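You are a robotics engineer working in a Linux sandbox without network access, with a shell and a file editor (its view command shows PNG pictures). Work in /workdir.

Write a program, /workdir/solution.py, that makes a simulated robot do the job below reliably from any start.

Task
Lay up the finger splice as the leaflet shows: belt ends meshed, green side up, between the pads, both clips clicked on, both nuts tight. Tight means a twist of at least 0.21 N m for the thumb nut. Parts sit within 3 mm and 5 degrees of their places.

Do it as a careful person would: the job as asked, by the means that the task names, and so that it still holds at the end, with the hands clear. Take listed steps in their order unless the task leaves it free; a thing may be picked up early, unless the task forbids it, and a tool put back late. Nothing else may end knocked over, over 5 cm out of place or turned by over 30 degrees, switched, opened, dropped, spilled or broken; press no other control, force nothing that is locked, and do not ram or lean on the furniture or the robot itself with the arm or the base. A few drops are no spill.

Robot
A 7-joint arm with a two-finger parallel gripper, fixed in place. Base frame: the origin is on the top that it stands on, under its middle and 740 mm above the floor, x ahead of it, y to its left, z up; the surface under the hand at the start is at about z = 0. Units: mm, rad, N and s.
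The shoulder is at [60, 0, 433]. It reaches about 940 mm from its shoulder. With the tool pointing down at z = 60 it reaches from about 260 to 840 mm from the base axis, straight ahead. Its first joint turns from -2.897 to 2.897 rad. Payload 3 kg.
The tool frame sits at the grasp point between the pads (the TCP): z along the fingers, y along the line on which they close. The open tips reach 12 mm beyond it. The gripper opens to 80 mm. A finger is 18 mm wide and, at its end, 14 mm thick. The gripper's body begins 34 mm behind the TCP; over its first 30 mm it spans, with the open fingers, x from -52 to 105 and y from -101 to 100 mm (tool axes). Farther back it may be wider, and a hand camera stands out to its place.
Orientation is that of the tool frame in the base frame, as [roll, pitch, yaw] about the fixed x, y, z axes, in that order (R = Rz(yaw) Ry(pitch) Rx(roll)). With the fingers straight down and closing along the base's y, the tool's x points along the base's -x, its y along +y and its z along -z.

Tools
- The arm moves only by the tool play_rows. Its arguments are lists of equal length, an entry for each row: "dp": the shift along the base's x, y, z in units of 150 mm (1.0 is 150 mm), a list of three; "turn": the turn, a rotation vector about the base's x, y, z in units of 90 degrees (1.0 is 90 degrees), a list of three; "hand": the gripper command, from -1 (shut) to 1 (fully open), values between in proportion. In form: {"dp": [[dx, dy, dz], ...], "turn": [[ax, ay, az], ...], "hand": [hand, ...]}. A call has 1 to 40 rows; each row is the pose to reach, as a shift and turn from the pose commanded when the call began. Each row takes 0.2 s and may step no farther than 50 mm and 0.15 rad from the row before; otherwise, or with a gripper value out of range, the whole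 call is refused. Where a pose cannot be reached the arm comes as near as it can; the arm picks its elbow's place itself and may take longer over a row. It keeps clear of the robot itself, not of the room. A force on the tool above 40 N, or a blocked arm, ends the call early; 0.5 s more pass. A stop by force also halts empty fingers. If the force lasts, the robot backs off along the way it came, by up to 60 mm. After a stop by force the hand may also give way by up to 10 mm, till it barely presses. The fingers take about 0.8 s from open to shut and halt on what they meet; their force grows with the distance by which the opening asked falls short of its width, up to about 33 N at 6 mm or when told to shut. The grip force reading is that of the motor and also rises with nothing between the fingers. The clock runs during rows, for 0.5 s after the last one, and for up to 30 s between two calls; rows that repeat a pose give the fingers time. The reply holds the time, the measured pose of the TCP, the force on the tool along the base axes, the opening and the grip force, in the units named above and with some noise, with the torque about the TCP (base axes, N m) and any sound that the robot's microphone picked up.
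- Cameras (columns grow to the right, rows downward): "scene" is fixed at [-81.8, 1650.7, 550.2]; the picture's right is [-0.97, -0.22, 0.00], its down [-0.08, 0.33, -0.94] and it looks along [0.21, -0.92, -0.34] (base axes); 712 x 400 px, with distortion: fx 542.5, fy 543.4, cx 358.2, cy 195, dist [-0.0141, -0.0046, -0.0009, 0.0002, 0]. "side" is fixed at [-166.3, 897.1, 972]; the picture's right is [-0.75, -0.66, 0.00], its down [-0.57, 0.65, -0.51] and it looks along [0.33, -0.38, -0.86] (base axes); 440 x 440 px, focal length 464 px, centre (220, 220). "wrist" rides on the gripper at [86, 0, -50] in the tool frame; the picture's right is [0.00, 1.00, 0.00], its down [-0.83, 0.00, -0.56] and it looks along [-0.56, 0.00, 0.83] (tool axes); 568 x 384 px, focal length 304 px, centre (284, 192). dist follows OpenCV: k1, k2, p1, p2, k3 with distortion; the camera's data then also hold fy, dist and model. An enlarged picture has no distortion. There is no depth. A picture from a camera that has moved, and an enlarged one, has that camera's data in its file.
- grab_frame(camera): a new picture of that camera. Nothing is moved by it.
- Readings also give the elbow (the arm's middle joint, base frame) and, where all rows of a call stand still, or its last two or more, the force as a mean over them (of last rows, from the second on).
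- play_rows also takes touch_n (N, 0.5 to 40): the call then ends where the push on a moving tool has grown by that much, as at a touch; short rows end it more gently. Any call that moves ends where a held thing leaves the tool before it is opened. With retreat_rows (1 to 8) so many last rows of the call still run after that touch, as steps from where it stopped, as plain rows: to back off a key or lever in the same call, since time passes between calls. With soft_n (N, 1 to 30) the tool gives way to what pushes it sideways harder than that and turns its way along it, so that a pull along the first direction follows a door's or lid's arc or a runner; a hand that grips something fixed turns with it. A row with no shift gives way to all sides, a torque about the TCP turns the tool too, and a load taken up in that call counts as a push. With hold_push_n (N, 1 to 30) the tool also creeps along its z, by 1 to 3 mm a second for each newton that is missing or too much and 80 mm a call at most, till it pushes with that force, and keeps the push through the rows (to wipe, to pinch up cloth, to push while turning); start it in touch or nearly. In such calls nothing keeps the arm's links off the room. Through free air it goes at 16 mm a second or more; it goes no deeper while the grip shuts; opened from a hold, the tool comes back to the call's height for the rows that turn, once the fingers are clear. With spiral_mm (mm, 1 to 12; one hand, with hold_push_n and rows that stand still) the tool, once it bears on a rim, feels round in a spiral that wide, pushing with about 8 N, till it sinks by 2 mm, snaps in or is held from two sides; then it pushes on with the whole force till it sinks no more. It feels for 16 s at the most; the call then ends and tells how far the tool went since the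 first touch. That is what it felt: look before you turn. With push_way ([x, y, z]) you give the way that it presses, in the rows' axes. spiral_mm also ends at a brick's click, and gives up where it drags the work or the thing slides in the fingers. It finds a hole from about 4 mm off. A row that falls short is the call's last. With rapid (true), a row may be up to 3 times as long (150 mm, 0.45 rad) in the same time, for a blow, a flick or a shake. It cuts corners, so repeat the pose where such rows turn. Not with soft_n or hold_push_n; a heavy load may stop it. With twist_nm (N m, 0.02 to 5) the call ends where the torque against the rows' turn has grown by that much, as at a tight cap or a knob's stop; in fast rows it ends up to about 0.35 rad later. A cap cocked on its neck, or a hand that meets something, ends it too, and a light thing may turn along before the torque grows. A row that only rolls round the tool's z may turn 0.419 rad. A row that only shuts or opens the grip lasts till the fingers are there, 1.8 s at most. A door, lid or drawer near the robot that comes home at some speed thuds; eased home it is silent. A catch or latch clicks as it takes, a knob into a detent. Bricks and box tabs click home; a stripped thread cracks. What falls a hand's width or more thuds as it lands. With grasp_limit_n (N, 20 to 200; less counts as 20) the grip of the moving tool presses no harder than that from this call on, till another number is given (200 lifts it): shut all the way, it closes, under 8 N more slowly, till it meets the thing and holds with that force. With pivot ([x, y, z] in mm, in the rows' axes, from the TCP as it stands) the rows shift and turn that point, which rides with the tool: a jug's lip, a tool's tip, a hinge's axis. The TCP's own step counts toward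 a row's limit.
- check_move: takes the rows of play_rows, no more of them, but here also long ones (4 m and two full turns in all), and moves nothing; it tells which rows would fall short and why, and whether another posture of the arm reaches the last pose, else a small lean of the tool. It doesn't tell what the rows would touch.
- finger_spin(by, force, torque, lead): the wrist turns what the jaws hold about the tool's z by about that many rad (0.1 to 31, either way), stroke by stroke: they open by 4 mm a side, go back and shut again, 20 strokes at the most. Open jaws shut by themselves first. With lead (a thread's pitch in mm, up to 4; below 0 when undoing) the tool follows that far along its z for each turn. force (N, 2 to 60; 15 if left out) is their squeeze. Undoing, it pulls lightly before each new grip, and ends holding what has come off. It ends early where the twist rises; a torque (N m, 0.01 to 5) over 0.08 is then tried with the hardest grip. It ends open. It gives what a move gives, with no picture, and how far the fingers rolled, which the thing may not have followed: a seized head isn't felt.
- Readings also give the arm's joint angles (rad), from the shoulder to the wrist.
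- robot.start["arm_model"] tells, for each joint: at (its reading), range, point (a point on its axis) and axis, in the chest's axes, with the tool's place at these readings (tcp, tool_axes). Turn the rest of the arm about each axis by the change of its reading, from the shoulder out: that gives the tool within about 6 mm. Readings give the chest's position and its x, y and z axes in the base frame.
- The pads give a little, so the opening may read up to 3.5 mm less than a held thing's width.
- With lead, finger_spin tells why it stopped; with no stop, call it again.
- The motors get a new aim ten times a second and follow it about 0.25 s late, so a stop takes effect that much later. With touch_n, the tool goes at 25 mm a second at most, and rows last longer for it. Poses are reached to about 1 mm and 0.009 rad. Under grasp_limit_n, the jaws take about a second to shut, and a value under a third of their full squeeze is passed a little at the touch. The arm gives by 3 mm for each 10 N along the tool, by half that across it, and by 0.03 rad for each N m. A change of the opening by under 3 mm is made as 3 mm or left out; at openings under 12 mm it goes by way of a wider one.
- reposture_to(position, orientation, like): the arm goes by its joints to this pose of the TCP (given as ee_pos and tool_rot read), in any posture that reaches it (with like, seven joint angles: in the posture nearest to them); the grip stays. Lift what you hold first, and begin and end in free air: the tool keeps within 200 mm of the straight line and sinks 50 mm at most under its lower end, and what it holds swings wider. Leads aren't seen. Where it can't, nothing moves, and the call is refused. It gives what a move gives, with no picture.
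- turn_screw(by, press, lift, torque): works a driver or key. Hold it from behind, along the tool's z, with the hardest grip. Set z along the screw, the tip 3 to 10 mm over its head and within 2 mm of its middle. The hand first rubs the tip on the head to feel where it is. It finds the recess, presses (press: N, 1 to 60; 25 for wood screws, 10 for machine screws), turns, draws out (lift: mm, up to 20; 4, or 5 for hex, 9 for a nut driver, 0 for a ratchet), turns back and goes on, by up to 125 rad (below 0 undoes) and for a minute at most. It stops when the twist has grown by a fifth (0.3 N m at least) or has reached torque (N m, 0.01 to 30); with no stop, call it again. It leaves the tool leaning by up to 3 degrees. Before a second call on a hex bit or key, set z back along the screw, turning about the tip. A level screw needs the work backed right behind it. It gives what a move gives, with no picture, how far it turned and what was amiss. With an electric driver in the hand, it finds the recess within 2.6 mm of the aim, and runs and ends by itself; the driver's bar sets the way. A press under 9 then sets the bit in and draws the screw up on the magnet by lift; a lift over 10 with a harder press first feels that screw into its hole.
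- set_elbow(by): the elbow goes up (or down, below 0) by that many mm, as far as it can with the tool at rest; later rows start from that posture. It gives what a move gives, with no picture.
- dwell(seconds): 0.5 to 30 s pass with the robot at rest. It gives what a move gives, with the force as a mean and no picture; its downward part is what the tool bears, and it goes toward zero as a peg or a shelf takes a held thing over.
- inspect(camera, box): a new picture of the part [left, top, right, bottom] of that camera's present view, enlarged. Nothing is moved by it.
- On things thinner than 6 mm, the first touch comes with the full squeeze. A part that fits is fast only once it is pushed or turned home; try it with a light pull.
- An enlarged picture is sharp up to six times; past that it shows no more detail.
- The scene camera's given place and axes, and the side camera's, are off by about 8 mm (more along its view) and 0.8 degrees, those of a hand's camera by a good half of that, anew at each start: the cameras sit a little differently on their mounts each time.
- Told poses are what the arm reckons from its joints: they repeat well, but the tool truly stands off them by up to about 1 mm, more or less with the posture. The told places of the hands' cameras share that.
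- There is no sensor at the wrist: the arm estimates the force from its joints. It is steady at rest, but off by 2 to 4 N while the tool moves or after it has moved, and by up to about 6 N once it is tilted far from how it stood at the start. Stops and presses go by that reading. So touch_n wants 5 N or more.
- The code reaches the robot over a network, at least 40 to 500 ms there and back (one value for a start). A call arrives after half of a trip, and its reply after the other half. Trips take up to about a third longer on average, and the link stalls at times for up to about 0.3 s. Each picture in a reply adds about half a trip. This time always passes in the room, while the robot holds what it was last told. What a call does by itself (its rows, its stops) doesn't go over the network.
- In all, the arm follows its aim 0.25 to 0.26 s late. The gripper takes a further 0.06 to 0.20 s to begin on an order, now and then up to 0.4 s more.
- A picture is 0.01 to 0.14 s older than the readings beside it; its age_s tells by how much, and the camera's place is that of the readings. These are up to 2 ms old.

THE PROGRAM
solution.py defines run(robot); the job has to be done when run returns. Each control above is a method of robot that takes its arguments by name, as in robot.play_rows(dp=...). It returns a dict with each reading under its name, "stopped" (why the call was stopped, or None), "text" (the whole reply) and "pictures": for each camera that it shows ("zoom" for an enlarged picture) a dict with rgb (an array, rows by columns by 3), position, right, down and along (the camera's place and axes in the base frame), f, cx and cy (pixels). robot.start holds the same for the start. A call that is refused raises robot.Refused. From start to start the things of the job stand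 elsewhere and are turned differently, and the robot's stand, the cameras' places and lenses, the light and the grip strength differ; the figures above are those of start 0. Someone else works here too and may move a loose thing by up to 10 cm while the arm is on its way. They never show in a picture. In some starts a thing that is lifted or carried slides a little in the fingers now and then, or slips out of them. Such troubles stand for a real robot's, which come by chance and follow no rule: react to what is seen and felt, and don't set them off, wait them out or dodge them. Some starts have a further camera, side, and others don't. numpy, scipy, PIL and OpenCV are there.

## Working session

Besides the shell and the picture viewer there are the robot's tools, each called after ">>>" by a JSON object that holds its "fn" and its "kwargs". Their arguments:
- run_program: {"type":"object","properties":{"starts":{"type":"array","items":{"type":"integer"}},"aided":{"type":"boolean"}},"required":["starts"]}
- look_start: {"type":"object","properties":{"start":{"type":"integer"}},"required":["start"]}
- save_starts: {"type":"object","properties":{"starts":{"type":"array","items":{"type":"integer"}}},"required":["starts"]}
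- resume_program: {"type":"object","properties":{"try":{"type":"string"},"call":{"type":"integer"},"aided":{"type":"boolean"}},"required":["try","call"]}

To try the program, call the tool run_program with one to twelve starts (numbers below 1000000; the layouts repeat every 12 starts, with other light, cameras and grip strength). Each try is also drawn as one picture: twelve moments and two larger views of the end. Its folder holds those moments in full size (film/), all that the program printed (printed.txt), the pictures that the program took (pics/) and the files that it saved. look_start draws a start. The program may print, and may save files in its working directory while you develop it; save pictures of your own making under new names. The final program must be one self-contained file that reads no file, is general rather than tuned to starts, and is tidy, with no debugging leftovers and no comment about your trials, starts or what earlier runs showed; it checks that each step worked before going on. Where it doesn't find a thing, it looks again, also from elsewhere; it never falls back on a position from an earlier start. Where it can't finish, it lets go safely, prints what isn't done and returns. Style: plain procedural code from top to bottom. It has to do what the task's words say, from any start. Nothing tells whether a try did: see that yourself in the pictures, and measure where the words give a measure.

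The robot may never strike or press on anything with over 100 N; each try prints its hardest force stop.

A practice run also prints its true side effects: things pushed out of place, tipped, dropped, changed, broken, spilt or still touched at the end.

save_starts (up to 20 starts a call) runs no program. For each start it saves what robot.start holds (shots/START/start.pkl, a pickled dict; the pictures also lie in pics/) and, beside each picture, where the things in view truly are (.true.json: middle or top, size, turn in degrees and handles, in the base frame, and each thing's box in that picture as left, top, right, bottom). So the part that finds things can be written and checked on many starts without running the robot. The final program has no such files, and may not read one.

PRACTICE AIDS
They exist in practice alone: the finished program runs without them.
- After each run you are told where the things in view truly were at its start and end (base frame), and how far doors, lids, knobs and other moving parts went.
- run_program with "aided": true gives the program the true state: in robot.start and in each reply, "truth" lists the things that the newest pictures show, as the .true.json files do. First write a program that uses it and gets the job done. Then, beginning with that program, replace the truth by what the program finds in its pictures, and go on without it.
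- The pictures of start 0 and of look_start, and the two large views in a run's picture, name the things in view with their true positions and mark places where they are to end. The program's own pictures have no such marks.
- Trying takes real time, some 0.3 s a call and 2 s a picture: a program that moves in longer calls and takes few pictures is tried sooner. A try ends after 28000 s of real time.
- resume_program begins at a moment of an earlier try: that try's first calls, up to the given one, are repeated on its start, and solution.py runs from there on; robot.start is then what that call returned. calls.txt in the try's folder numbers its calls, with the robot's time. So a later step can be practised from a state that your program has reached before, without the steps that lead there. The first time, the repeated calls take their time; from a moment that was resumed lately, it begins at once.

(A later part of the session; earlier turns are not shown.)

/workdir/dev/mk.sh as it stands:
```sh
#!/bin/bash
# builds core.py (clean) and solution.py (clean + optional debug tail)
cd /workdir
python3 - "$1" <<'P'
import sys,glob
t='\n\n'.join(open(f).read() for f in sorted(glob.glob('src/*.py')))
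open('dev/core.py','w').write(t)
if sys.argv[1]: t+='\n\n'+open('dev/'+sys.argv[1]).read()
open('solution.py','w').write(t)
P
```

```bash
cd /workdir; cat src/f_job.py
```

```text
# ---------------------------------------------------------------- keeping track of the parts

def forget(cell, part):
    cell['loose'] = [other for other in cell['loose'] if other is not part]


def same_way(kind, pose, like):
    """Of the poses that look the same, the one that is turned most like this other one."""
    return min((pose @ frame(axes=symmetry) for symmetry in SYMMETRIES[kind]), key=lambda same: norm(offset(same, like)[3:]))


def search(cell, kind):
    """Looks for a loose part of this kind from high up, from one place after another."""
    middle = polar(cell['jig'])[1]
    for azimuth, radius, pitch in ((0, 270, -17), (-45, 270, -17), (22, 400, -12), (-22, 400, -12), (45, 270, -17),
                                   (-90, 270, -22), (90, 270, -22), (0, 330, -35), (-55, 330, -35)):
        list_parts(cell, kind, [high_view(cell, np.clip(middle + azimuth, -130, 130), radius, pitch)])
        if any(part['kind'] == kind for part in cell['loose']):
            return
    raise RuntimeError(f'no {kind} was found')


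def find_near(cell, kind, place, seat):
    """Looks from two sides for a part that lies anyhow near this place. Gives the part, or None."""
    tidy_arm(cell)
    set_opening(cell, 0)
    target = np.r_[place[:2], 25]
    guesses = [raised(cell['jig'] @ seat, height) for height in (0, 7, 16, 25)]
    for away, pitch, yaw in itertools.product((270, 380), (-18, 5), (0, 90, 180, -90)):
        middle = aimed_at(cell, target, bearing(target - SHOULDER) + yaw, pitch, away)
        tools = [middle @ frame((0, side, 0)) for side in (-90, 90)]
        if all(strain(tool) < 2 and is_clear((hand_shape(0), tool), fixtures(cell), 15) for tool in tools):
            views = [look(cell) for tool in tools if travel(cell, tool)]
            pose = spot_anyhow(cell, views, kind, guesses) if len(views) == 2 else None
            if pose is not None:
                return dict(kind=kind, pose=pose, views=views)
            if len(views) == 2 and away > 300:
                break
    return None


def look_again(cell, part):
    """Finds the part anew from close by. Tells whether it is in sight; if so, its pose is brought up to date."""
    kind, view = part['kind'], look(cell)
    if 'views' in part:
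        model, others = SHAPES[kind], surroundings(cell, part)
        pose, _ = fit(model, part['pose'], part['views'] + [view], (2, 2, 2, 0.05, 0.05, 0.05), (6, 4, 3, 2), others)
        if fit(model, pose, [view], (0.5, 0.5, 0.5, 0.01, 0.01, 0.01), (2, 2), others)[1] > 0.45:
            part['pose'] = pose
            return True
        if is_on_jig(cell, part):
            return False
        del part['views']
    found = [pose for _, pose in spot_parts(cell, view, kind, [part['pose']])]
    found.sort(key=lambda pose: norm(pose[:2, 3] - part['pose'][:2, 3]))
    others = [other for other in cell['loose'] if other['kind'] == kind and other is not part]
    if not found:
        return False
    for other, pose in zip(others, found[1:]):
        other['pose'] = pose
    if len(found) == 1 and others and norm(found[0][:2, 3] - others[0]['pose'][:2, 3]) < 20:
        forget(cell, others[0])
    part['pose'] = same_way(kind, found[0], part['pose'])
    return True


def is_on_jig(cell, part):
    return gap((SHAPES[part['kind']], part['pose']), (JIG, cell['jig'])) < 30 and part['pose'][2, 3] > 18


def off_seat(cell, part, seat):
    """How far a part is beside its seat, and how far it stands above it at the most."""
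    kind, goal = part['kind'], cell['jig'] @ seat
    pose = same_way(kind, part['pose'], goal)
    errors = carry(pose, SHAPES[kind]['corners']) - carry(goal, SHAPES[kind]['corners'])
    beside = norm(errors[:, :2].mean(0)) if kind == 'nut' else norm(errors[:, :2], axis=1).max()
    return beside, np.abs(errors[:, 2]).max()


# ---------------------------------------------------------------- taking a part

def approach(cell, part, seat, tried):
    """Brings the open hand in front of the part, and follows it if it lies otherwise than thought. Gives the grasp."""
    tidy_arm(cell)
    for _ in range(5):
        set_opening(cell, 80)
        grasp, planned = choose_grasp(cell, part, seat, tried), part['pose']
        if grasp is None:
            if tidy_arm(cell):
                continue
            return None
        above = backed(grasp['tool'], STAND_OFF)
        if not travel(cell, above):
            tried.append(grasp['tool'])
            continue
        if not look_again(cell, part):
            return None
        moved = offset(part['pose'], planned)
        if norm(moved[:3]) < 15 and norm(moved[3:]) < 0.3:
            grasp = choose_grasp(cell, part, seat, tried)
            if grasp is not None and apart(backed(grasp['tool'], STAND_OFF), above) < 35:
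                return grasp
    return None


def grip(cell, part, grasp):
    """Closes in on the part and grips it. Tells whether it is between the fingers."""
    tool = grasp['tool']
    set_opening(cell, grasp['opening'])
    if move(cell, [backed(tool, 60), backed(tool, 24)], 20):
        move(cell, [tool], 4, touch_n=10)
    if apart(cell['tool'], tool) < 2.5:
        work_fingers(cell, 0)
        if -5 < cell['opening'] - grasp['width'] < 3:
            cell['held'] = dict(kind=part['kind'], pose=inv(cell['tool']) @ part['pose'], width=grasp['width'], origin=tool)
            forget(cell, part)
            return True
        work_fingers(cell, grasp['opening'])
    move(cell, [backed(cell['aim'], 70)], 15)
    return False


def check_hold(cell, view):
    """Measures how the part sits between the fingers. Tells whether it was seen there."""
    held, tool = cell['held'], view['tool']
    model = SQUEEZED_PAD[held['width']] if held['kind'] == 'pad' else SHAPES[held['kind']]
    best, best_support = fit(model, tool @ held['pose'], [view], (1, 1, 0.15, 0.005, 0.003, 0.02), (6, 4, 2, 2), axes=tool[:3, :3])
    best_support += 0.1
    for sink, swing in ((0, 0), (4, 0), (-3, 0), (8, 0), (0, 15), (0, -15), (4, 15), (4, -15), (3, 35), (3, -35)):
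        slipped = raised(tool @ frame(axes=turn(y=swing)) @ held['pose'], -sink)
        pose, support = fit(model, slipped, [view], (3, 1, 2, 0.02, 0.1, 0.02), (9, 6, 4, 2, 2), axes=tool[:3, :3])
        if support > best_support:
            best, best_support = pose, support
        if best_support > 0.85:
            break
    if best_support > 0.65:
        held['pose'] = inv(tool) @ best
    return best_support > 0.65


def let_go(cell, opening):
    """Opens the fingers so far and backs away from the part."""
    cell['held'] = None
    work_fingers(cell, opening)
    move(cell, [backed(cell['aim'], 25), backed(cell['aim'], 70)], 12)


def first_in_reach(cell, tools, height):
    """The first of these tool poses that can be reached from so far above, if need be in another posture; or None."""
    for _ in range(2):
        for tool in tools:
            if in_reach(cell, raised(tool, height), tool):
                return tool
        if not (tools and tidy_arm(cell)):
            break
    return None


def set_down(cell, seat):
    """Sets the held part down so that it can be taken anew.

    It goes to a spare place, right side up if the grasp allows, or else back to where it was taken from.
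    """
    held = cell['held']
    kind = held['kind']
    part = dict(kind=kind, pose=cell['tool'] @ held['pose'])
    tools = []
    for axes in itertools.chain(*ways_to_rest(kind, part['pose'], cell['tool'])):
        options = list(itertools.islice(resting_tools(cell, part, held['pose'], held['width'], axes), 12))
        promising = (tool for tool in options if any(useful_grasps(cell, dict(part, pose=tool @ held['pose']), seat, ('seat', 'right'))))
        tools += list(itertools.islice(promising, 3)) + options[:2]
    tool = first_in_reach(cell, tools + [held['origin']], 45)
    if tool is None or not travel(cell, raised(tool, 45)):
        raise RuntimeError(f'there is no place to set the {kind} down')
    move(cell, [raised(tool, 15)], 15)
    depth = 15 if tool is held['origin'] else underside(kind, cell['aim'] @ held['pose'])
    floor = carry(cell['aim'], hand_shape(round(held['width']))['corners'])[:, 2].min()
    move(cell, [raised(cell['aim'], -min(depth, floor - 0.5))], 2.5, touch_n=7)
    cell['loose'].insert(0, dict(kind=kind, pose=cell['tool'] @ held['pose']))
    let_go(cell, held['width'] + 14)


# ---------------------------------------------------------------- laying a part in

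# How high above its seat a part hovers, clear of the guides and pins that it has to pass.
HOVER = {'pad': 25.0, 'belt': 22.0, 'clip': 13.0, 'plate': 30.0, 'nut': 18.0}
# How high above its seat a part may stop and yet be in: a clip has still to be pressed home, a nut to be run down.
PLAY = {'pad': 1.2, 'belt': 1.2, 'clip': 10.5, 'plate': 1.2, 'nut': 11.0}
THREAD_PITCH = 1.25


def local_jig(cell, view, others):
    """The jig's pose as this view shows it, which takes up the arm's own small errors here."""
    pose, support = fit(JIG, cell['jig'], [view], (1, 1, 1, 0.002, 0.002, 0.002), (4, 3, 2, 2), cell['laid'] + others)
    return pose if support > 0.4 else cell['jig']


def line_up(cell, seat, tool):
    """Brings the held part over its seat, by its pose and the jig's in one picture. Gives the tool pose that seats it."""
    held = cell['held']
    kind = held['kind']
    goal = same_way(kind, cell['jig'] @ seat, tool @ held['pose'])
    seat = inv(cell['jig']) @ goal
    if not travel(cell, raised(tool, max(HOVER[kind], 80 - underside(kind, goal)))):
        return None
    for _ in range(4):
        if not move(cell, [raised(tool, HOVER[kind])], 5, touch_n=12):
            return None
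        view = look(cell)
        if not check_hold(cell, view):
            return None
        before, tool = tool, local_jig(cell, view, [(SHAPES[kind], view['tool'] @ held['pose'])]) @ seat @ inv(held['pose'])
        if apart(tool, before) < 2.5:
            return tool
        if next(seated_tools(cell, kind, seat, held['pose'], held['width'], -1.5), None) is None:
            return None
    return None


def lower(cell, tool, hover):
    """Lowers the held part gently till it touches. Gives how high above its seat it stopped."""
    move(cell, [raised(tool, hover), raised(tool, -1.0)], 2.0, touch_n=10)
    return cell['tool'][2, 3] - tool[2, 3]


def lay_in(cell, seat):
    """Lowers the held part into its seat. Gives how high above the seat it rests, or None if it won't go in."""
    held = cell['held']
    kind = held['kind']
    for _ in range(3):
        tool = first_in_reach(cell, list(itertools.islice(seated_tools(cell, kind, seat, held['pose'], held['width'], -1.5), 3)), 55)
        tool = None if tool is None else line_up(cell, seat, tool)
        if tool is None:
            break
        height = lower(cell, tool, HOVER[kind])
        if height < PLAY[kind]:
            return height
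        move(cell, [raised(tool, HOVER[kind])], 6)
    move(cell, [raised(cell['aim'], max(0, 80 - underside(kind, cell['aim'] @ held['pose'])))], 15)
    return None


def push(cell, force, **options):
    """Presses along the fingers with this force for a moment. Gives the reply's text."""
    reply = note(cell, cell['robot'].play_rows(**as_rows(cell, [cell['aim']] * 10), hold_push_n=force, **options))
    cell['aim'] = cell['tool']
    return reply['text']


def press_clip(cell, height):
    """Pushes the clip down onto its pins; if it stands on their tops, it feels for them. Tells whether it snapped on."""
    heard = cell['reply']['text'] + (push(cell, 15, spiral_mm=2) if height > 5 else '')
    for force in (15, 29):
        if 'snap' not in heard and 'click' not in heard:
            heard += push(cell, force)
    return 'snap' in heard or 'click' in heard


def resists_twist(cell):
    """Turns the nut on with the hardest grip. Tells whether that took more twist than the job asks for."""
    start = cell['aim']
    work_fingers(cell, 0)
    move(cell, [start @ frame(axes=turn(z=angle)) for angle in range(3, 25, 3)], twist_nm=0.25)
    resisted = 'torque grew' in str(cell['reply']['stopped'])
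    move(cell, [start @ frame(axes=turn(z=angle)) for angle in (28, 32, 36, 40)])
    work_fingers(cell, 45)
    move(cell, [start])
    return resisted


def run_nut_down(cell, height):
    """Spins the nut down its stud from this height and tightens it. Tells whether it came tight."""
    cell['held'], seated, wrist = None, raised(cell['tool'], -height), cell['reply']['joint angles'][6]
    to_go = 2 * np.pi * height / THREAD_PITCH
    for _ in range(8):
        reply = note(cell, cell['robot'].finger_spin(by=min(25, to_go + 5), force=20, torque=0.3, lead=THREAD_PITCH))
        cell['aim'] = cell['tool']
        to_go = max(0, to_go - reply.get('fingers rolled', 0))
        work_fingers(cell, 45)
        # The strokes leave the wrist anywhere in its range, and the hand creeps up on a nut that is tight.
        roll = np.degrees(wrist - reply['joint angles'][6])
        way_back = [cell['aim'] @ frame(axes=turn(z=roll * share)) for share in (1 / 3, 2 / 3)]
        move(cell, way_back + [raised(seated, to_go * THREAD_PITCH / (2 * np.pi))])
        if (to_go == 0 or reply['stopped']) and resists_twist(cell) and resists_twist(cell):
            return True
    return False


def is_seated(cell, kind, seat):
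    """Whether one picture shows the part level in its seat."""
    model = SHAPES[kind]
    target = carry(cell['jig'] @ seat, (45 * (kind == 'belt'), 0, 0))
    tool = aimed_at(cell, target, bearing(-cell['aim'][:, 0]), 0, 185)
    if strain(tool) < 3 and is_clear((hand_shape(round(cell['opening'])), tool), fixtures(cell), 8):
        move(cell, [tool], 25)
    view = look(cell)
    goal = local_jig(cell, view, [(model, cell['jig'] @ seat)]) @ seat
    level, level_support = fit(model, goal, [view], (2, 2, 0.05, 0.001, 0.001, 0.03), (5, 3, 2, 2), fixtures(cell))
    askew, askew_support = fit(model, goal, [view], (3, 3, 3, 0.1, 0.1, 0.05), (9, 6, 4, 3, 2), fixtures(cell))
    perched = askew_support > level_support + 0.1 and off_seat(cell, dict(kind=kind, pose=askew), seat)[1] > 4.5
    return level_support > 0.55 and off_seat(cell, dict(kind=kind, pose=level), seat)[0] < 2.5 and not perched


def take_home(cell, part, grasp, seat):
    """Takes the gripped part to its seat, makes it fast there and lets go. Tells whether it is fast.

    Where the grasp doesn't serve for that, or the part won't go in, it is set down for another grasp.
    """
    kind = part['kind']
    beside, height = off_seat(cell, part, seat)
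    if not (kind in ('clip', 'nut') and grasp['final'] and beside < 2.5 and height < PLAY[kind]):
        move(cell, way_out(grasp['tool']), 12)
        height = lay_in(cell, seat) if grasp['final'] and check_hold(cell, look(cell)) else None
    if height is None:
        set_down(cell, seat)
        return False
    fast = press_clip(cell, height) if kind == 'clip' else run_nut_down(cell, height) if kind == 'nut' else True
    let_go(cell, grasp['width'] + (6 if kind == 'pad' else 12))
    return fast


def fit_part(cell, kind, seat):
    """Fetches a part of this kind and fits it. Whenever that goes amiss, it finds the part anew and starts over."""
    tried = []
    for _ in range(16):
        if not any(part['kind'] == kind for part in cell['loose']):
            search(cell, kind)
        part = next(part for part in cell['loose'] if part['kind'] == kind)
        grasp = approach(cell, part, seat, tried)
        fast, place = kind not in ('clip', 'nut'), part['pose'][:3, 3]
        if grasp is not None and grip(cell, part, grasp):
            try:
                made_fast = take_home(cell, part, grasp, seat)
                if not grasp['final']:
                    continue
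                if made_fast and is_seated(cell, kind, seat):
                    return
                fast, place = fast or made_fast, (cell['jig'] @ seat)[:3, 3]
            except Slipped as slip:
                place = slip.args[0]
        else:
            tried = [] if grasp is None else tried + [grasp['tool']]
            forget(cell, part)
        part = find_near(cell, kind, place, seat)
        if part is not None:
            if fast and max(off_seat(cell, part, seat)) < 2.5:
                return
            cell['loose'].insert(len(cell['loose']) if grasp is None and not is_on_jig(cell, part) else 0, part)
    raise RuntimeError(f'the {kind} would not go in')


# ---------------------------------------------------------------- the job

# The leaflet's steps: a name, the kind of part, and its seat in the jig's frame.
STEPS = [
    ('lower pad', 'pad', frame((0, 0, 21))),
    ('left belt end', 'belt', frame((66, 0, 28.5), turn(z=180))),
    ('right belt end', 'belt', frame((-66, 0, 28.5))),
    ('left clip', 'clip', frame((122, 0, 45.5))),
    ('right clip', 'clip', frame((-122, 0, 45.5))),
    ('upper pad', 'pad', frame((0, 0, 36))),
    ('pressure plate', 'plate', frame((0, 0, 47))),
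    ('back nut', 'nut', frame((0, -48, 62))),
    ('front nut', 'nut', frame((0, 48, 62))),
]


def withdraw(cell):
    """Lowers whatever is still held till it touches, lets go of it, and lifts the hand clear."""
    if cell['held']:
        held, cell['held'] = cell['held'], None
        move(cell, [raised(cell['aim'], -underside(held['kind'], cell['aim'] @ held['pose']))], 5, touch_n=7)
        work_fingers(cell, 80)
    move(cell, [backed(cell['aim'], 40), raised(backed(cell['aim'], 40), 60)], 20)


def run(robot):
    cell = dict(robot=robot, hand=1.0, held=None, loose=[], laid=[], tall=[(STAND, np.eye(4))],
                wanted=[kind for _, kind, _ in STEPS])
    note(cell, robot.start)
    picture = robot.start['pictures']['wrist']
    cell['aim'] = cell['tool']
    cell['mount'] = inv(cell['tool']) @ frame(picture['position'], np.c_[picture['right'], picture['down'], picture['along']])
    try:
        survey(cell)
        cell['spare'] = spare_places(cell)
        for _, kind, seat in STEPS:
            fit_part(cell, kind, seat)
            cell['laid'].append((SHAPES[kind], cell['jig'] @ seat))
            cell['wanted'].remove(kind)
        print('The splice is laid up.')
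    except (RuntimeError, robot.Refused) as trouble:
        print(f'Stopped: {trouble}. Not done:', ', '.join(name for name, _, _ in STEPS[len(cell['laid']):]))
    withdraw(cell)
```

```bash
cd /workdir; dev/mk.sh tail.py; grep -n "^QUICK\|^DROPS\|^RESUME" solution.py; python3 -c "import solution"; cat src/c_arm.py
```

```text
1497:QUICK = False
1503:DROPS = False
1525:RESUME = None
# ---------------------------------------------------------------- the arm

SHOULDER = np.array([60.0, 0.0, 433.0])
DOWN = np.diag([-1.0, 1.0, -1.0])
YAW_LIMITS = (-125, 235)


class Slipped(Exception):
    """The held part has left the fingers, near the place given."""


def heading(yaw, pitch=0.0):
    """Tool axes with the camera looking towards yaw; a positive pitch leans the fingers that way too."""
    return turn(y=-pitch, z=yaw) @ DOWN


def backed(tool, length):
    return tool @ frame((0, 0, -length))


def polar(tool):
    """A tool pose as the arm feels it: radius, azimuth, height, two leans and the wrist's yaw."""
    flat = tool[:2, 3] - SHOULDER[:2]
    axes = turn(z=-bearing(flat)) @ tool[:3, :3] @ DOWN
    tilt = np.arccos(np.clip(axes[2, 2], -1, 1))
    lean = np.cross((0, 0, 1), axes[:, 2]) / np.sinc(tilt / np.pi)
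    yaw = bearing(Rotation.from_rotvec(-lean).apply(axes[:, 0]))
    return np.array([norm(flat), bearing(flat), tool[2, 3], lean[0], lean[1], (yaw - YAW_LIMITS[0]) % 360 + YAW_LIMITS[0]])


def from_polar(values):
    radius, azimuth, height, lean_x, lean_y, yaw = values
    axes = Rotation.from_rotvec((lean_x, lean_y, 0)).as_matrix() @ heading(yaw)
    return frame(SHOULDER * (1, 1, 0), turn(z=azimuth)) @ frame((radius, 0, height), axes)


def strain(tool):
    """How awkward a tool pose is for the arm; infinite where the wrist is plainly out of reach."""
    local = carry(inv(backed(tool, 207)), SHOULDER)
    wrist = (-local[2], norm(local[:2]) - 88)
    stretch = norm(wrist)
    if not 235 < stretch < 719:
        return np.inf
    bend = bearing(wrist) - np.degrees(np.arccos((stretch ** 2 + 393 ** 2 - 327 ** 2) / (2 * 393 * stretch))) - 12
    if bend < -29:
        return np.inf
    return max(0, stretch - 700) / 6 + max(0, -15 - bend) / 8 + max(0, abs(polar(tool)[5] - 45) - 115) / 30


def note(cell, reply):
    cell['tool'] = frame(reply['ee_pos'], Rotation.from_euler('xyz', reply['tool_rot']).as_matrix())
    cell['opening'], cell['reply'] = reply['grip_width'], reply
    return reply


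def spaced(keys, length, angle=0.13):
    """Poses on straight lines through the keys, in steps no greater than this."""
    poses = []
    for start, end in zip(keys, keys[1:]):
        step = offset(end, start)
        count = max(1, int(np.ceil(max(norm(step[:3]) / length, norm(step[3:]) / angle))))
        poses += [nudge(start, step * (k + 1) / count) for k in range(count)]
    return poses


def as_rows(cell, poses):
    steps = np.array([offset(pose, cell['aim']) for pose in poses])
    for before, step in zip(steps, steps[1:]):
        if norm(step[3:] - before[3:]) > np.pi:
            step[3:] *= 1 - 2 * np.pi / norm(step[3:])
    return dict(dp=(steps[:, :3] / 150).tolist(), turn=(steps[:, 3:] / (np.pi / 2)).tolist(), hand=[cell['hand']] * len(poses))


def move(cell, keys, length=40.0, **options):
    """Moves the tool through these poses, so many mm to a row. Tells whether it went all the way unstopped.

    Rows count from the commanded pose, which no reply tells. So cell['aim'] keeps track of it: after a stop it
    lies on the rows' line, and what error creeps in is taken out bit by bit with the measured pose.
    """
    poses = spaced([cell['aim']] + keys + keys[-1:], length)
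    while poses:
        batch, poses, before = poses[:24], poses[24:], cell['tool']
        reply = note(cell, cell['robot'].play_rows(**as_rows(cell, batch), **options))
        error = offset(cell['tool'], batch[-1])
        if reply['stopped'] or norm(error[:3]) > 6 or norm(error[3:]) > 0.06:
            nearest = min(spaced([cell['aim']] + batch, 0.3), key=lambda pose: apart(pose, cell['tool']))
            cell['aim'] = nearest if apart(nearest, cell['tool']) < 4 else cell['tool']
            check_grip(cell, before)
            return False
        cell['aim'] = nudge(batch[-1], 0.25 * error)
        check_grip(cell, before)
    return True


def check_grip(cell, before):
    """Raises Slipped if the part went during the last move, or had gone before it."""
    just_now = 'left the tool' in str(cell['reply']['stopped'])
    if cell['held'] and (just_now or cell['opening'] < cell['held']['width'] - 5):
        cell['held'] = None
        raise Slipped((cell['tool'] if just_now else before)[:3, 3])


def set_opening(cell, opening):
    """The opening that the fingers take from the next move on."""
    cell['hand'] = float(np.clip(opening / 40 - 1, -1, 1))


def work_fingers(cell, opening):
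    set_opening(cell, opening)
    note(cell, cell['robot'].play_rows(**as_rows(cell, [cell['aim']] * 5)))


def reposture(cell, tool):
    """Goes to a pose in free air by the joints, which also brings the elbow back on top."""
    _, azimuth, _, _, _, yaw = polar(tool)
    like = [np.radians(azimuth), 0.0, 0.0, 2.1, 0.0, 1.2, -np.radians(yaw)]
    before = cell['tool']
    reply = note(cell, cell['robot'].reposture_to(
        position=tool[:3, 3].tolist(), orientation=Rotation.from_matrix(tool[:3, :3]).as_euler('xyz').tolist(), like=like))
    cell['aim'] = cell['tool'] if reply['stopped'] else tool
    check_grip(cell, before)


def look(cell):
    return make_view(cell, cell['robot'].grab_frame(camera='wrist')['pictures']['wrist'])


# ---------------------------------------------------------------- keeping clear

def gap(one, other):
    """About how far apart two things (model, pose) are, up to 30 mm."""
    least = 30.0
    for (model, pose), (solid, place) in ((one, other), (other, one)):
        points = carry(inv(place) @ pose, model['points'])
        for corners, planes in zip(solid['solids'], solid['faces']):
            near = points[((points > corners.min(0) - least) & (points < corners.max(0) + least)).all(1)]
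            if len(near):
                least = min(least, distance([planes], near).min())
    return least


def is_clear(thing, things, margin):
    """Whether a thing keeps this far from the bench and the others; from the tall ones it keeps farther."""
    model, pose = thing
    if carry(pose, model['corners'])[:, 2].min() < min(margin, 1.0):
        return False
    for other, place in things:
        near = norm(carry(pose, model['middle']) - carry(place, other['middle'])) < model['radius'] + other['radius'] + 30
        if near and gap(thing, (other, place)) < (12 if other is LEAFLET else 5 if other is STAND else margin):
            return False
    return True


def surroundings(cell, but=None):
    """All that the hand has to keep clear of, as (model, pose)."""
    return fixtures(cell) + [(SHAPES[part['kind']], part['pose']) for part in cell['loose'] if part is not but]


def route(start, goal, height):
    """Key poses of a way that rises to this height, swings round the shoulder and sinks to the goal."""
    first, last = polar(start), polar(goal)
    swing = np.abs(last - first)[[1, 5]].max()
    for end in (first, last):
        end[2] = max(end[2], height)
        end[0] = max(end[0], 300) if swing > 15 else end[0]
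    count = 1 + int(max(swing / 20, norm(start[:3, 3] - goal[:3, 3]) / 120))
    return [from_polar(first + (last - first) * k / count) for k in range(count + 1)] + [goal]


def clear_route(cell, goal):
    """The lowest way to the goal that is clear for the hand with what it holds, or None."""
    things = surroundings(cell)
    moving = [(hand_shape(round(cell['opening'])), np.eye(4))]
    moving += [(SHAPES[cell['held']['kind']], cell['held']['pose'])] if cell['held'] else []
    for height in (0, 80, 100, 120, 150, 200, 260, 330):
        keys = route(cell['aim'], goal, height)
        if all(is_clear((model, tool @ pose), things, 8) for tool in keys[:1] + spaced(keys[:-1], 20, 0.2) for model, pose in moving):
            return keys
    return None


def travel(cell, goal):
    keys = clear_route(cell, goal)
    return keys is not None and move(cell, keys)


def in_reach(cell, above, tool):
    """Whether the arm, as it stands now, can travel to the one pose and go on to the other."""
    keys = clear_route(cell, above)
    return keys is not None and 'fall short' not in cell['robot'].check_move(**as_rows(cell, keys + [tool]))['text']


def rise(cell):
    """Goes up to a pose that the arm reaches whichever way its wrist is turned."""
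    _, azimuth, _, _, _, yaw = polar(cell['aim'])
    if not travel(cell, from_polar((480, azimuth, 340, 0, -0.4, np.clip(yaw, -100, 190)))):
        move(cell, [raised(cell['aim'], 120)])


def tidy_arm(cell):
    """Where the elbow has swung out or the wrist has flipped over, takes the usual posture. Tells whether it had to."""
    elbow = turn(z=-polar(cell['tool'])[1]) @ (cell['reply']['elbow'] - SHOULDER)
    if abs(elbow[1]) < 110 and abs(cell['reply']['joint angles'][4]) < 1.6:
        return False
    rise(cell)
    _, azimuth, _, _, _, yaw = polar(cell['aim'])
    reposture(cell, from_polar((450, azimuth, 370, 0, 0, np.clip(yaw, -100, 190))))
    return True
```

>>> {"fn": "run_program", "kwargs": {"starts": [24,25,26,27,28,29,30,31,32,33,34,35]}}

```text
start 24: the program ran to its end; ended at 569 s after 273 calls; force stops 1, the hardest at 40 N; side effects: none; picture: runs/026_start24/film.png
truly, at the start (base frame, mm): fingered belt end middle [119.0, 717.0, 17.0], turned -51.0 degrees; silicone pad middle [131.0, 269.0, 5.0], turned -39.0 degrees; fingered belt end middle [176.0, 763.0, 17.0], turned -51.0 degrees; silicone pad middle [242.0, 49.0, 5.0], turned 158.0 degrees; pressure plate middle [376.0, -34.0, 6.0], turned 65.0 degrees; hold-down clip middle [363.0, 694.0, 14.0], turned -77.0 degrees; thumb nut middle [379.0, 233.0, 9.0], turned -58.0 degrees; hold-down clip middle [348.0, 619.0, 14.0], turned -118.0 degrees; thumb nut middle [274.0, 154.0, 9.0], turned -57.0 degrees
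truly, at the end (base frame, mm): fingered belt end middle [230.0, 517.0, 29.0], turned -90.0 degrees; silicone pad middle [131.0, 269.0, 5.0], turned -39.0 degrees; fingered belt end middle [229.0, 385.0, 29.0], turned 90.0 degrees; silicone pad middle [229.0, 450.0, 21.0], turned -90.0 degrees; pressure plate middle [376.0, -34.0, 6.0], turned 65.0 degrees; hold-down clip middle [230.0, 328.0, 46.0], turned -90.0 degrees; thumb nut middle [379.0, 233.0, 9.0], turned -58.0 degrees; hold-down clip middle [230.0, 572.0, 46.0], turned -90.0 degrees; thumb nut middle [274.0, 154.0, 9.0], turned -57.0 degrees
Stopped: the pad would not go in. Not done: upper pad, pressure plate, back nut, front nut

start 25: the program ran to its end; ended at 943 s after 351 calls; force stops 2, the hardest at 40 N; side effects: none; picture: runs/026_start25/film.png
truly, at the start (base frame, mm): fingered belt end middle [616.0, 545.0, 17.0], turned -102.0 degrees; silicone pad middle [287.0, 198.0, 5.0], turned -92.0 degrees; fingered belt end middle [688.0, 529.0, 17.0], turned -102.0 degrees; silicone pad middle [319.0, 9.0, 5.0], turned -107.0 degrees; pressure plate middle [568.0, 98.0, 6.0], turned 14.0 degrees; hold-down clip middle [726.0, 391.0, 9.0], turned 33.0 degrees; thumb nut middle [459.0, -42.0, 9.0], turned -121.0 degrees; hold-down clip middle [726.0, 276.0, 9.0], turned -24.0 degrees; thumb nut middle [415.0, -88.0, 9.0], turned -151.0 degrees; leaflet middle [739.0, -7.0, 133.0], turned -136.0 degrees
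truly, at the end (base frame, mm): fingered belt end middle [528.0, 273.0, 28.0], turned -135.0 degrees; silicone pad middle [481.0, 226.0, 36.0], turned 45.0 degrees; fingered belt end middle [434.0, 180.0, 28.0], turned 45.0 degrees; silicone pad middle [481.0, 227.0, 21.0], turned 45.0 degrees; pressure plate middle [481.0, 227.0, 47.0], turned 45.0 degrees; hold-down clip middle [567.0, 312.0, 46.0], turned 45.0 degrees; thumb nut middle [515.0, 192.0, 62.0], turned -84.0 degrees; hold-down clip middle [395.0, 140.0, 46.0], turned 45.0 degrees; thumb nut middle [447.0, 260.0, 62.0], turned -90.0 degrees; leaflet middle [739.0, -7.0, 133.0], turned -136.0 degrees
The splice is laid up.

start 26: the program ran to its end; ended at 875 s after 347 calls; force stops 0; side effects: none; picture: runs/026_start26/film.png
truly, at the start (base frame, mm): fingered belt end middle [559.0, 470.0, 17.0], turned -121.0 degrees; silicone pad middle [239.0, 20.0, 5.0], turned -132.0 degrees; fingered belt end middle [622.0, 432.0, 17.0], turned -121.0 degrees; silicone pad middle [277.0, -66.0, 5.0], turned -153.0 degrees; pressure plate middle [258.0, -286.0, 6.0], turned -25.0 degrees; hold-down clip middle [709.0, 267.0, 9.0], turned -134.0 degrees; thumb nut middle [320.0, -137.0, 9.0], turned 162.0 degrees; hold-down clip middle [834.0, 274.0, 14.0], turned -135.0 degrees; thumb nut middle [229.0, -123.0, 9.0], turned -108.0 degrees
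truly, at the end (base frame, mm): fingered belt end middle [434.0, 109.0, 28.0], turned 45.0 degrees; silicone pad middle [481.0, 156.0, 21.0], turned 45.0 degrees; fingered belt end middle [528.0, 202.0, 28.0], turned -135.0 degrees; silicone pad middle [481.0, 156.0, 36.0], turned 45.0 degrees; pressure plate middle [481.0, 155.0, 47.0], turned 45.0 degrees; hold-down clip middle [395.0, 69.0, 46.0], turned 45.0 degrees; thumb nut middle [447.0, 189.0, 62.0], turned 160.0 degrees; hold-down clip middle [567.0, 242.0, 46.0], turned -135.0 degrees; thumb nut middle [515.0, 122.0, 62.0], turned -89.0 degrees; leaflet middle [641.0, -91.0, 133.0], turned -145.0 degrees; belt rest middle [595.0, 459.0, 7.0], turned -121.0 degrees
The splice is laid up.

start 27: the program ran to its end; ended at 956 s after 341 calls; force stops 0; side effects: none; picture: runs/026_start27/film.png
truly, at the start (base frame, mm): fingered belt end middle [681.0, 431.0, 17.0], turned -141.0 degrees; silicone pad middle [244.0, 128.0, 5.0], turned -162.0 degrees; fingered belt end middle [727.0, 373.0, 17.0], turned -141.0 degrees; silicone pad middle [187.0, -52.0, 5.0], turned -128.0 degrees; pressure plate middle [435.0, -66.0, 6.0], turned 161.0 degrees; hold-down clip middle [681.0, 221.0, 9.0], turned 45.0 degrees; thumb nut middle [353.0, -21.0, 9.0], turned -142.0 degrees; hold-down clip middle [807.0, 302.0, 9.0], turned -80.0 degrees; thumb nut middle [308.0, -50.0, 9.0], turned -165.0 degrees
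truly, at the end (base frame, mm): fingered belt end middle [435.0, 109.0, 28.0], turned 45.0 degrees; silicone pad middle [481.0, 156.0, 21.0], turned 45.0 degrees; fingered belt end middle [528.0, 203.0, 28.0], turned -135.0 degrees; silicone pad middle [481.0, 156.0, 36.0], turned 44.0 degrees; pressure plate middle [481.0, 156.0, 47.0], turned -135.0 degrees; hold-down clip middle [567.0, 242.0, 46.0], turned 45.0 degrees; thumb nut middle [515.0, 122.0, 62.0], turned -119.0 degrees; hold-down clip middle [395.0, 69.0, 46.0], turned 45.0 degrees; thumb nut middle [447.0, 189.0, 62.0], turned -118.0 degrees; leaflet middle [668.0, -120.0, 133.0], turned -140.0 degrees; belt rest middle [711.0, 408.0, 7.0], turned -141.0 degrees
The splice is laid up.

start 28: the program ran to its end; ended at 1030 s after 376 calls; force stops 0; side effects: none; picture: runs/026_start28/film.png
truly, at the start (base frame, mm): fingered belt end middle [585.0, 331.0, 17.0], turned -146.0 degrees; silicone pad middle [256.0, -143.0, 5.0], turned -110.0 degrees; fingered belt end middle [626.0, 269.0, 17.0], turned -146.0 degrees; silicone pad middle [137.0, -175.0, 5.0], turned -143.0 degrees; pressure plate middle [445.0, -78.0, 6.0], turned -75.0 degrees; hold-down clip middle [623.0, 47.0, 9.0], turned -34.0 degrees; thumb nut middle [334.0, -225.0, 9.0], turned -170.0 degrees; hold-down clip middle [820.0, 270.0, 9.0], turned 16.0 degrees; thumb nut middle [186.0, -212.0, 9.0], turned 158.0 degrees; roll of belting middle [240.0, -566.0, 20.0], turned 45.0 degrees; leaflet middle [745.0, -93.0, 133.0], turned -138.0 degrees
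truly, at the end (base frame, mm): fingered belt end middle [364.0, 38.0, 28.0], turned 45.0 degrees; silicone pad middle [410.0, 85.0, 21.0], turned 45.0 degrees; fingered belt end middle [457.0, 132.0, 28.0], turned -135.0 degrees; silicone pad middle [411.0, 85.0, 36.0], turned -135.0 degrees; pressure plate middle [410.0, 85.0, 47.0], turned 45.0 degrees; hold-down clip middle [496.0, 171.0, 46.0], turned 45.0 degrees; thumb nut middle [376.0, 119.0, 62.0], turned -123.0 degrees; hold-down clip middle [324.0, -1.0, 46.0], turned 45.0 degrees; thumb nut middle [444.0, 51.0, 62.0], turned -176.0 degrees; belt rest middle [613.0, 304.0, 7.0], turned -146.0 degrees
The splice is laid up.

start 29: the program ran to its end; ended at 1162 s after 477 calls; force stops 1, the hardest at 40 N; side effects: none; picture: runs/026_start29/film.png
truly, at the start (base frame, mm): fingered belt end middle [608.0, 409.0, 17.0], turned -108.0 degrees; silicone pad middle [193.0, 31.0, 5.0], turned -14.0 degrees; fingered belt end middle [679.0, 386.0, 17.0], turned -108.0 degrees; silicone pad middle [225.0, -55.0, 5.0], turned -113.0 degrees; pressure plate middle [540.0, -26.0, 6.0], turned 155.0 degrees; hold-down clip middle [775.0, 190.0, 9.0], turned 50.0 degrees; thumb nut middle [311.0, -67.0, 9.0], turned -105.0 degrees; hold-down clip middle [818.0, 344.0, 9.0], turned -46.0 degrees; thumb nut middle [243.0, -138.0, 9.0], turned -168.0 degrees; belt rest middle [646.0, 406.0, 7.0], turned -108.0 degrees
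truly, at the end (base frame, mm): fingered belt end middle [528.0, 202.0, 28.0], turned -135.0 degrees; silicone pad middle [481.0, 156.0, 36.0], turned -135.0 degrees; fingered belt end middle [434.0, 109.0, 28.0], turned 45.0 degrees; silicone pad middle [481.0, 156.0, 21.0], turned -134.0 degrees; pressure plate middle [481.0, 156.0, 47.0], turned -135.0 degrees; hold-down clip middle [567.0, 242.0, 46.0], turned 45.0 degrees; thumb nut middle [515.0, 122.0, 62.0], turned -97.0 degrees; hold-down clip middle [395.0, 69.0, 46.0], turned 45.0 degrees; thumb nut middle [447.0, 189.0, 62.0], turned -82.0 degrees; belt rest middle [645.0, 406.0, 7.0], turned -108.0 degrees; leaflet middle [757.0, -61.0, 133.0], turned -134.0 degrees
The splice is laid up.

start 30: the program ran to its end; ended at 778 s after 373 calls; force stops 0; side effects: none; picture: runs/026_start30/film.png
truly, at the start (base frame, mm): fingered belt end middle [598.0, 355.0, 17.0], turned -154.0 degrees; silicone pad middle [191.0, 23.0, 5.0], turned -119.0 degrees; fingered belt end middle [630.0, 288.0, 17.0], turned -154.0 degrees; silicone pad middle [143.0, -133.0, 5.0], turned 68.0 degrees; pressure plate middle [464.0, -50.0, 6.0], turned 30.0 degrees; hold-down clip middle [576.0, 98.0, 14.0], turned -158.0 degrees; thumb nut middle [244.0, -213.0, 9.0], turned -133.0 degrees; hold-down clip middle [680.0, 125.0, 9.0], turned 108.0 degrees; thumb nut middle [98.0, -221.0, 9.0], turned 137.0 degrees; leaflet middle [612.0, -234.0, 133.0], turned -135.0 degrees
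truly, at the end (base frame, mm): fingered belt end middle [364.0, 38.0, 28.0], turned 45.0 degrees; silicone pad middle [410.0, 85.0, 36.0], turned -135.0 degrees; fingered belt end middle [457.0, 132.0, 28.0], turned -135.0 degrees; silicone pad middle [410.0, 85.0, 21.0], turned -135.0 degrees; pressure plate middle [410.0, 84.0, 47.0], turned 45.0 degrees; hold-down clip middle [496.0, 171.0, 46.0], turned -135.0 degrees; thumb nut middle [961.0, 138.0, 15.0], turned -158.0 degrees; hold-down clip middle [324.0, -1.0, 46.0], turned 45.0 degrees; thumb nut middle [444.0, 51.0, 62.0], turned -61.0 degrees; medium box of flat belts middle [1071.0, 201.0, 50.0], turned -132.0 degrees; belt rest middle [622.0, 325.0, 7.0], turned -154.0 degrees
Stopped: the nut would not go in. Not done: front nut

start 31: the program ran to its end; ended at 1070 s after 374 calls; force stops 0; side effects: none; picture: runs/026_start31/film.png
truly, at the start (base frame, mm): fingered belt end middle [131.0, 784.0, 17.0], turned -109.0 degrees; silicone pad middle [78.0, 310.0, 5.0], turned -125.0 degrees; fingered belt end middle [201.0, 760.0, 17.0], turned -109.0 degrees; silicone pad middle [192.0, 77.0, 5.0], turned -101.0 degrees; pressure plate middle [372.0, 382.0, 6.0], turned -131.0 degrees; hold-down clip middle [369.0, 687.0, 14.0], turned -95.0 degrees; thumb nut middle [290.0, 155.0, 9.0], turned -4.0 degrees; hold-down clip middle [432.0, 738.0, 9.0], turned -81.0 degrees; thumb nut middle [414.0, 133.0, 9.0], turned -124.0 degrees
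truly, at the end (base frame, mm): fingered belt end middle [230.0, 384.0, 28.0], turned 90.0 degrees; silicone pad middle [230.0, 450.0, 21.0], turned -90.0 degrees; fingered belt end middle [229.0, 517.0, 28.0], turned -90.0 degrees; silicone pad middle [230.0, 450.0, 36.0], turned -90.0 degrees; pressure plate middle [230.0, 450.0, 47.0], turned -90.0 degrees; hold-down clip middle [230.0, 572.0, 46.0], turned -90.0 degrees; thumb nut middle [278.0, 450.0, 62.0], turned 65.0 degrees; hold-down clip middle [230.0, 328.0, 46.0], turned 90.0 degrees; thumb nut middle [182.0, 450.0, 62.0], turned -22.0 degrees; leaflet middle [567.0, 419.0, 133.0], turned -87.0 degrees; belt rest middle [169.0, 781.0, 7.0], turned -109.0 degrees
The splice is laid up.

start 32: the program ran to its end; ended at 912 s after 302 calls; force stops 0; side effects: none; picture: runs/026_start32/film.png
truly, at the start (base frame, mm): fingered belt end middle [590.0, 573.0, 17.0], turned -111.0 degrees; silicone pad middle [268.0, 228.0, 5.0], turned -96.0 degrees; fingered belt end middle [659.0, 547.0, 17.0], turned -111.0 degrees; silicone pad middle [186.0, 142.0, 5.0], turned -155.0 degrees; pressure plate middle [508.0, 109.0, 6.0], turned -106.0 degrees; hold-down clip middle [633.0, 301.0, 14.0], turned -136.0 degrees; thumb nut middle [375.0, -5.0, 9.0], turned -123.0 degrees; hold-down clip middle [715.0, 413.0, 9.0], turned -94.0 degrees; thumb nut middle [281.0, 13.0, 9.0], turned -167.0 degrees; roll of belting middle [311.0, -354.0, 20.0], turned 45.0 degrees
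truly, at the end (base frame, mm): fingered belt end middle [528.0, 344.0, 28.0], turned -135.0 degrees; silicone pad middle [481.0, 297.0, 21.0], turned 45.0 degrees; fingered belt end middle [434.0, 250.0, 28.0], turned 45.0 degrees; silicone pad middle [481.0, 297.0, 36.0], turned 45.0 degrees; pressure plate middle [481.0, 297.0, 47.0], turned -135.0 degrees; hold-down clip middle [567.0, 383.0, 46.0], turned -135.0 degrees; thumb nut middle [515.0, 263.0, 62.0], turned -159.0 degrees; hold-down clip middle [395.0, 211.0, 46.0], turned 45.0 degrees; thumb nut middle [447.0, 331.0, 62.0], turned -129.0 degrees; belt rest middle [628.0, 568.0, 7.0], turned -111.0 degrees; leaflet middle [785.0, 97.0, 133.0], turned -133.0 degrees
The splice is laid up.

start 33: the program ran to its end; ended at 893 s after 343 calls; force stops 0; side effects: none; picture: runs/026_start33/film.png
truly, at the start (base frame, mm): fingered belt end middle [757.0, -105.0, 17.0], turned -146.0 degrees; silicone pad middle [230.0, -246.0, 5.0], turned -151.0 degrees; fingered belt end middle [799.0, -166.0, 17.0], turned -146.0 degrees; silicone pad middle [144.0, -150.0, 5.0], turned -54.0 degrees; pressure plate middle [374.0, -372.0, 6.0], turned -110.0 degrees; hold-down clip middle [687.0, -305.0, 14.0], turned -158.0 degrees; thumb nut middle [152.0, -337.0, 9.0], turned -151.0 degrees; hold-down clip middle [714.0, -389.0, 9.0], turned 61.0 degrees; thumb nut middle [119.0, -271.0, 9.0], turned -162.0 degrees; leaflet middle [428.0, -561.0, 133.0], turned 175.0 degrees; belt rest middle [785.0, -130.0, 7.0], turned -146.0 degrees
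truly, at the end (base frame, mm): fingered belt end middle [517.0, -230.0, 28.0], turned -180.0 degrees; silicone pad middle [450.0, -230.0, 36.0], turned -1.0 degrees; fingered belt end middle [384.0, -230.0, 28.0], turned 0.0 degrees; silicone pad middle [450.0, -230.0, 21.0], turned 0.0 degrees; pressure plate middle [450.0, -230.0, 47.0], turned 0.0 degrees; hold-down clip middle [572.0, -230.0, 46.0], turned 180.0 degrees; thumb nut middle [450.0, -278.0, 62.0], turned -168.0 degrees; hold-down clip middle [328.0, -230.0, 46.0], turned 0.0 degrees; thumb nut middle [450.0, -182.0, 62.0], turned -179.0 degrees; leaflet middle [428.0, -561.0, 133.0], turned 175.0 degrees; belt rest middle [786.0, -131.0, 7.0], turned -146.0 degrees
The splice is laid up.

start 34: the program ran to its end; ended at 933 s after 363 calls; force stops 0; side effects: none; picture: runs/026_start34/film.png
truly, at the start (base frame, mm): fingered belt end middle [591.0, 470.0, 17.0], turned -124.0 degrees; silicone pad middle [319.0, 153.0, 5.0], turned -168.0 degrees; fingered belt end middle [652.0, 428.0, 17.0], turned -124.0 degrees; silicone pad middle [211.0, 109.0, 5.0], turned -139.0 degrees; pressure plate middle [521.0, -31.0, 6.0], turned 115.0 degrees; hold-down clip middle [766.0, 171.0, 9.0], turned -77.0 degrees; thumb nut middle [354.0, -172.0, 9.0], turned -146.0 degrees; hold-down clip middle [840.0, 309.0, 9.0], turned 50.0 degrees; thumb nut middle [238.0, -109.0, 9.0], turned -149.0 degrees; leaflet middle [747.0, -70.0, 133.0], turned -132.0 degrees
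truly, at the end (base frame, mm): fingered belt end middle [435.0, 109.0, 28.0], turned 45.0 degrees; silicone pad middle [481.0, 156.0, 36.0], turned -135.0 degrees; fingered belt end middle [528.0, 202.0, 28.0], turned -135.0 degrees; silicone pad middle [481.0, 156.0, 21.0], turned 46.0 degrees; pressure plate middle [481.0, 156.0, 47.0], turned -135.0 degrees; hold-down clip middle [567.0, 242.0, 46.0], turned 45.0 degrees; thumb nut middle [515.0, 122.0, 62.0], turned -121.0 degrees; hold-down clip middle [395.0, 69.0, 46.0], turned 45.0 degrees; thumb nut middle [447.0, 189.0, 62.0], turned -103.0 degrees; leaflet middle [747.0, -70.0, 133.0], turned -132.0 degrees; belt rest middle [627.0, 456.0, 7.0], turned -124.0 degrees
The splice is laid up.

start 35: the program ran to its end; ended at 880 s after 329 calls; force stops 0; side effects: none; picture: runs/026_start35/film.png
truly, at the start (base frame, mm): fingered belt end middle [758.0, -187.0, 17.0], turned 177.0 degrees; silicone pad middle [219.0, -228.0, 5.0], turned 107.0 degrees; fingered belt end middle [754.0, -261.0, 17.0], turned 177.0 degrees; silicone pad middle [64.0, -331.0, 5.0], turned 171.0 degrees; pressure plate middle [271.0, -24.0, 6.0], turned -109.0 degrees; hold-down clip middle [674.0, -435.0, 14.0], turned 167.0 degrees; thumb nut middle [233.0, -297.0, 9.0], turned 177.0 degrees; hold-down clip middle [767.0, -414.0, 9.0], turned 30.0 degrees; thumb nut middle [5.0, -230.0, 9.0], turned -7.0 degrees; leaflet middle [378.0, -494.0, 133.0], turned -170.0 degrees
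truly, at the end (base frame, mm): fingered belt end middle [384.0, -230.0, 28.0], turned 0.0 degrees; silicone pad middle [451.0, -230.0, 21.0], turned 180.0 degrees; fingered belt end middle [517.0, -230.0, 28.0], turned 180.0 degrees; silicone pad middle [450.0, -230.0, 36.0], turned 0.0 degrees; pressure plate middle [451.0, -230.0, 47.0], turned 0.0 degrees; hold-down clip middle [572.0, -230.0, 46.0], turned 0.0 degrees; thumb nut middle [450.0, -278.0, 62.0], turned 142.0 degrees; hold-down clip middle [328.0, -230.0, 46.0], turned 0.0 degrees; thumb nut middle [450.0, -182.0, 62.0], turned 1.0 degrees; leaflet middle [378.0, -494.0, 133.0], turned -170.0 degrees; belt rest middle [765.0, -225.0, 7.0], turned 177.0 degrees
The splice is laid up.
```

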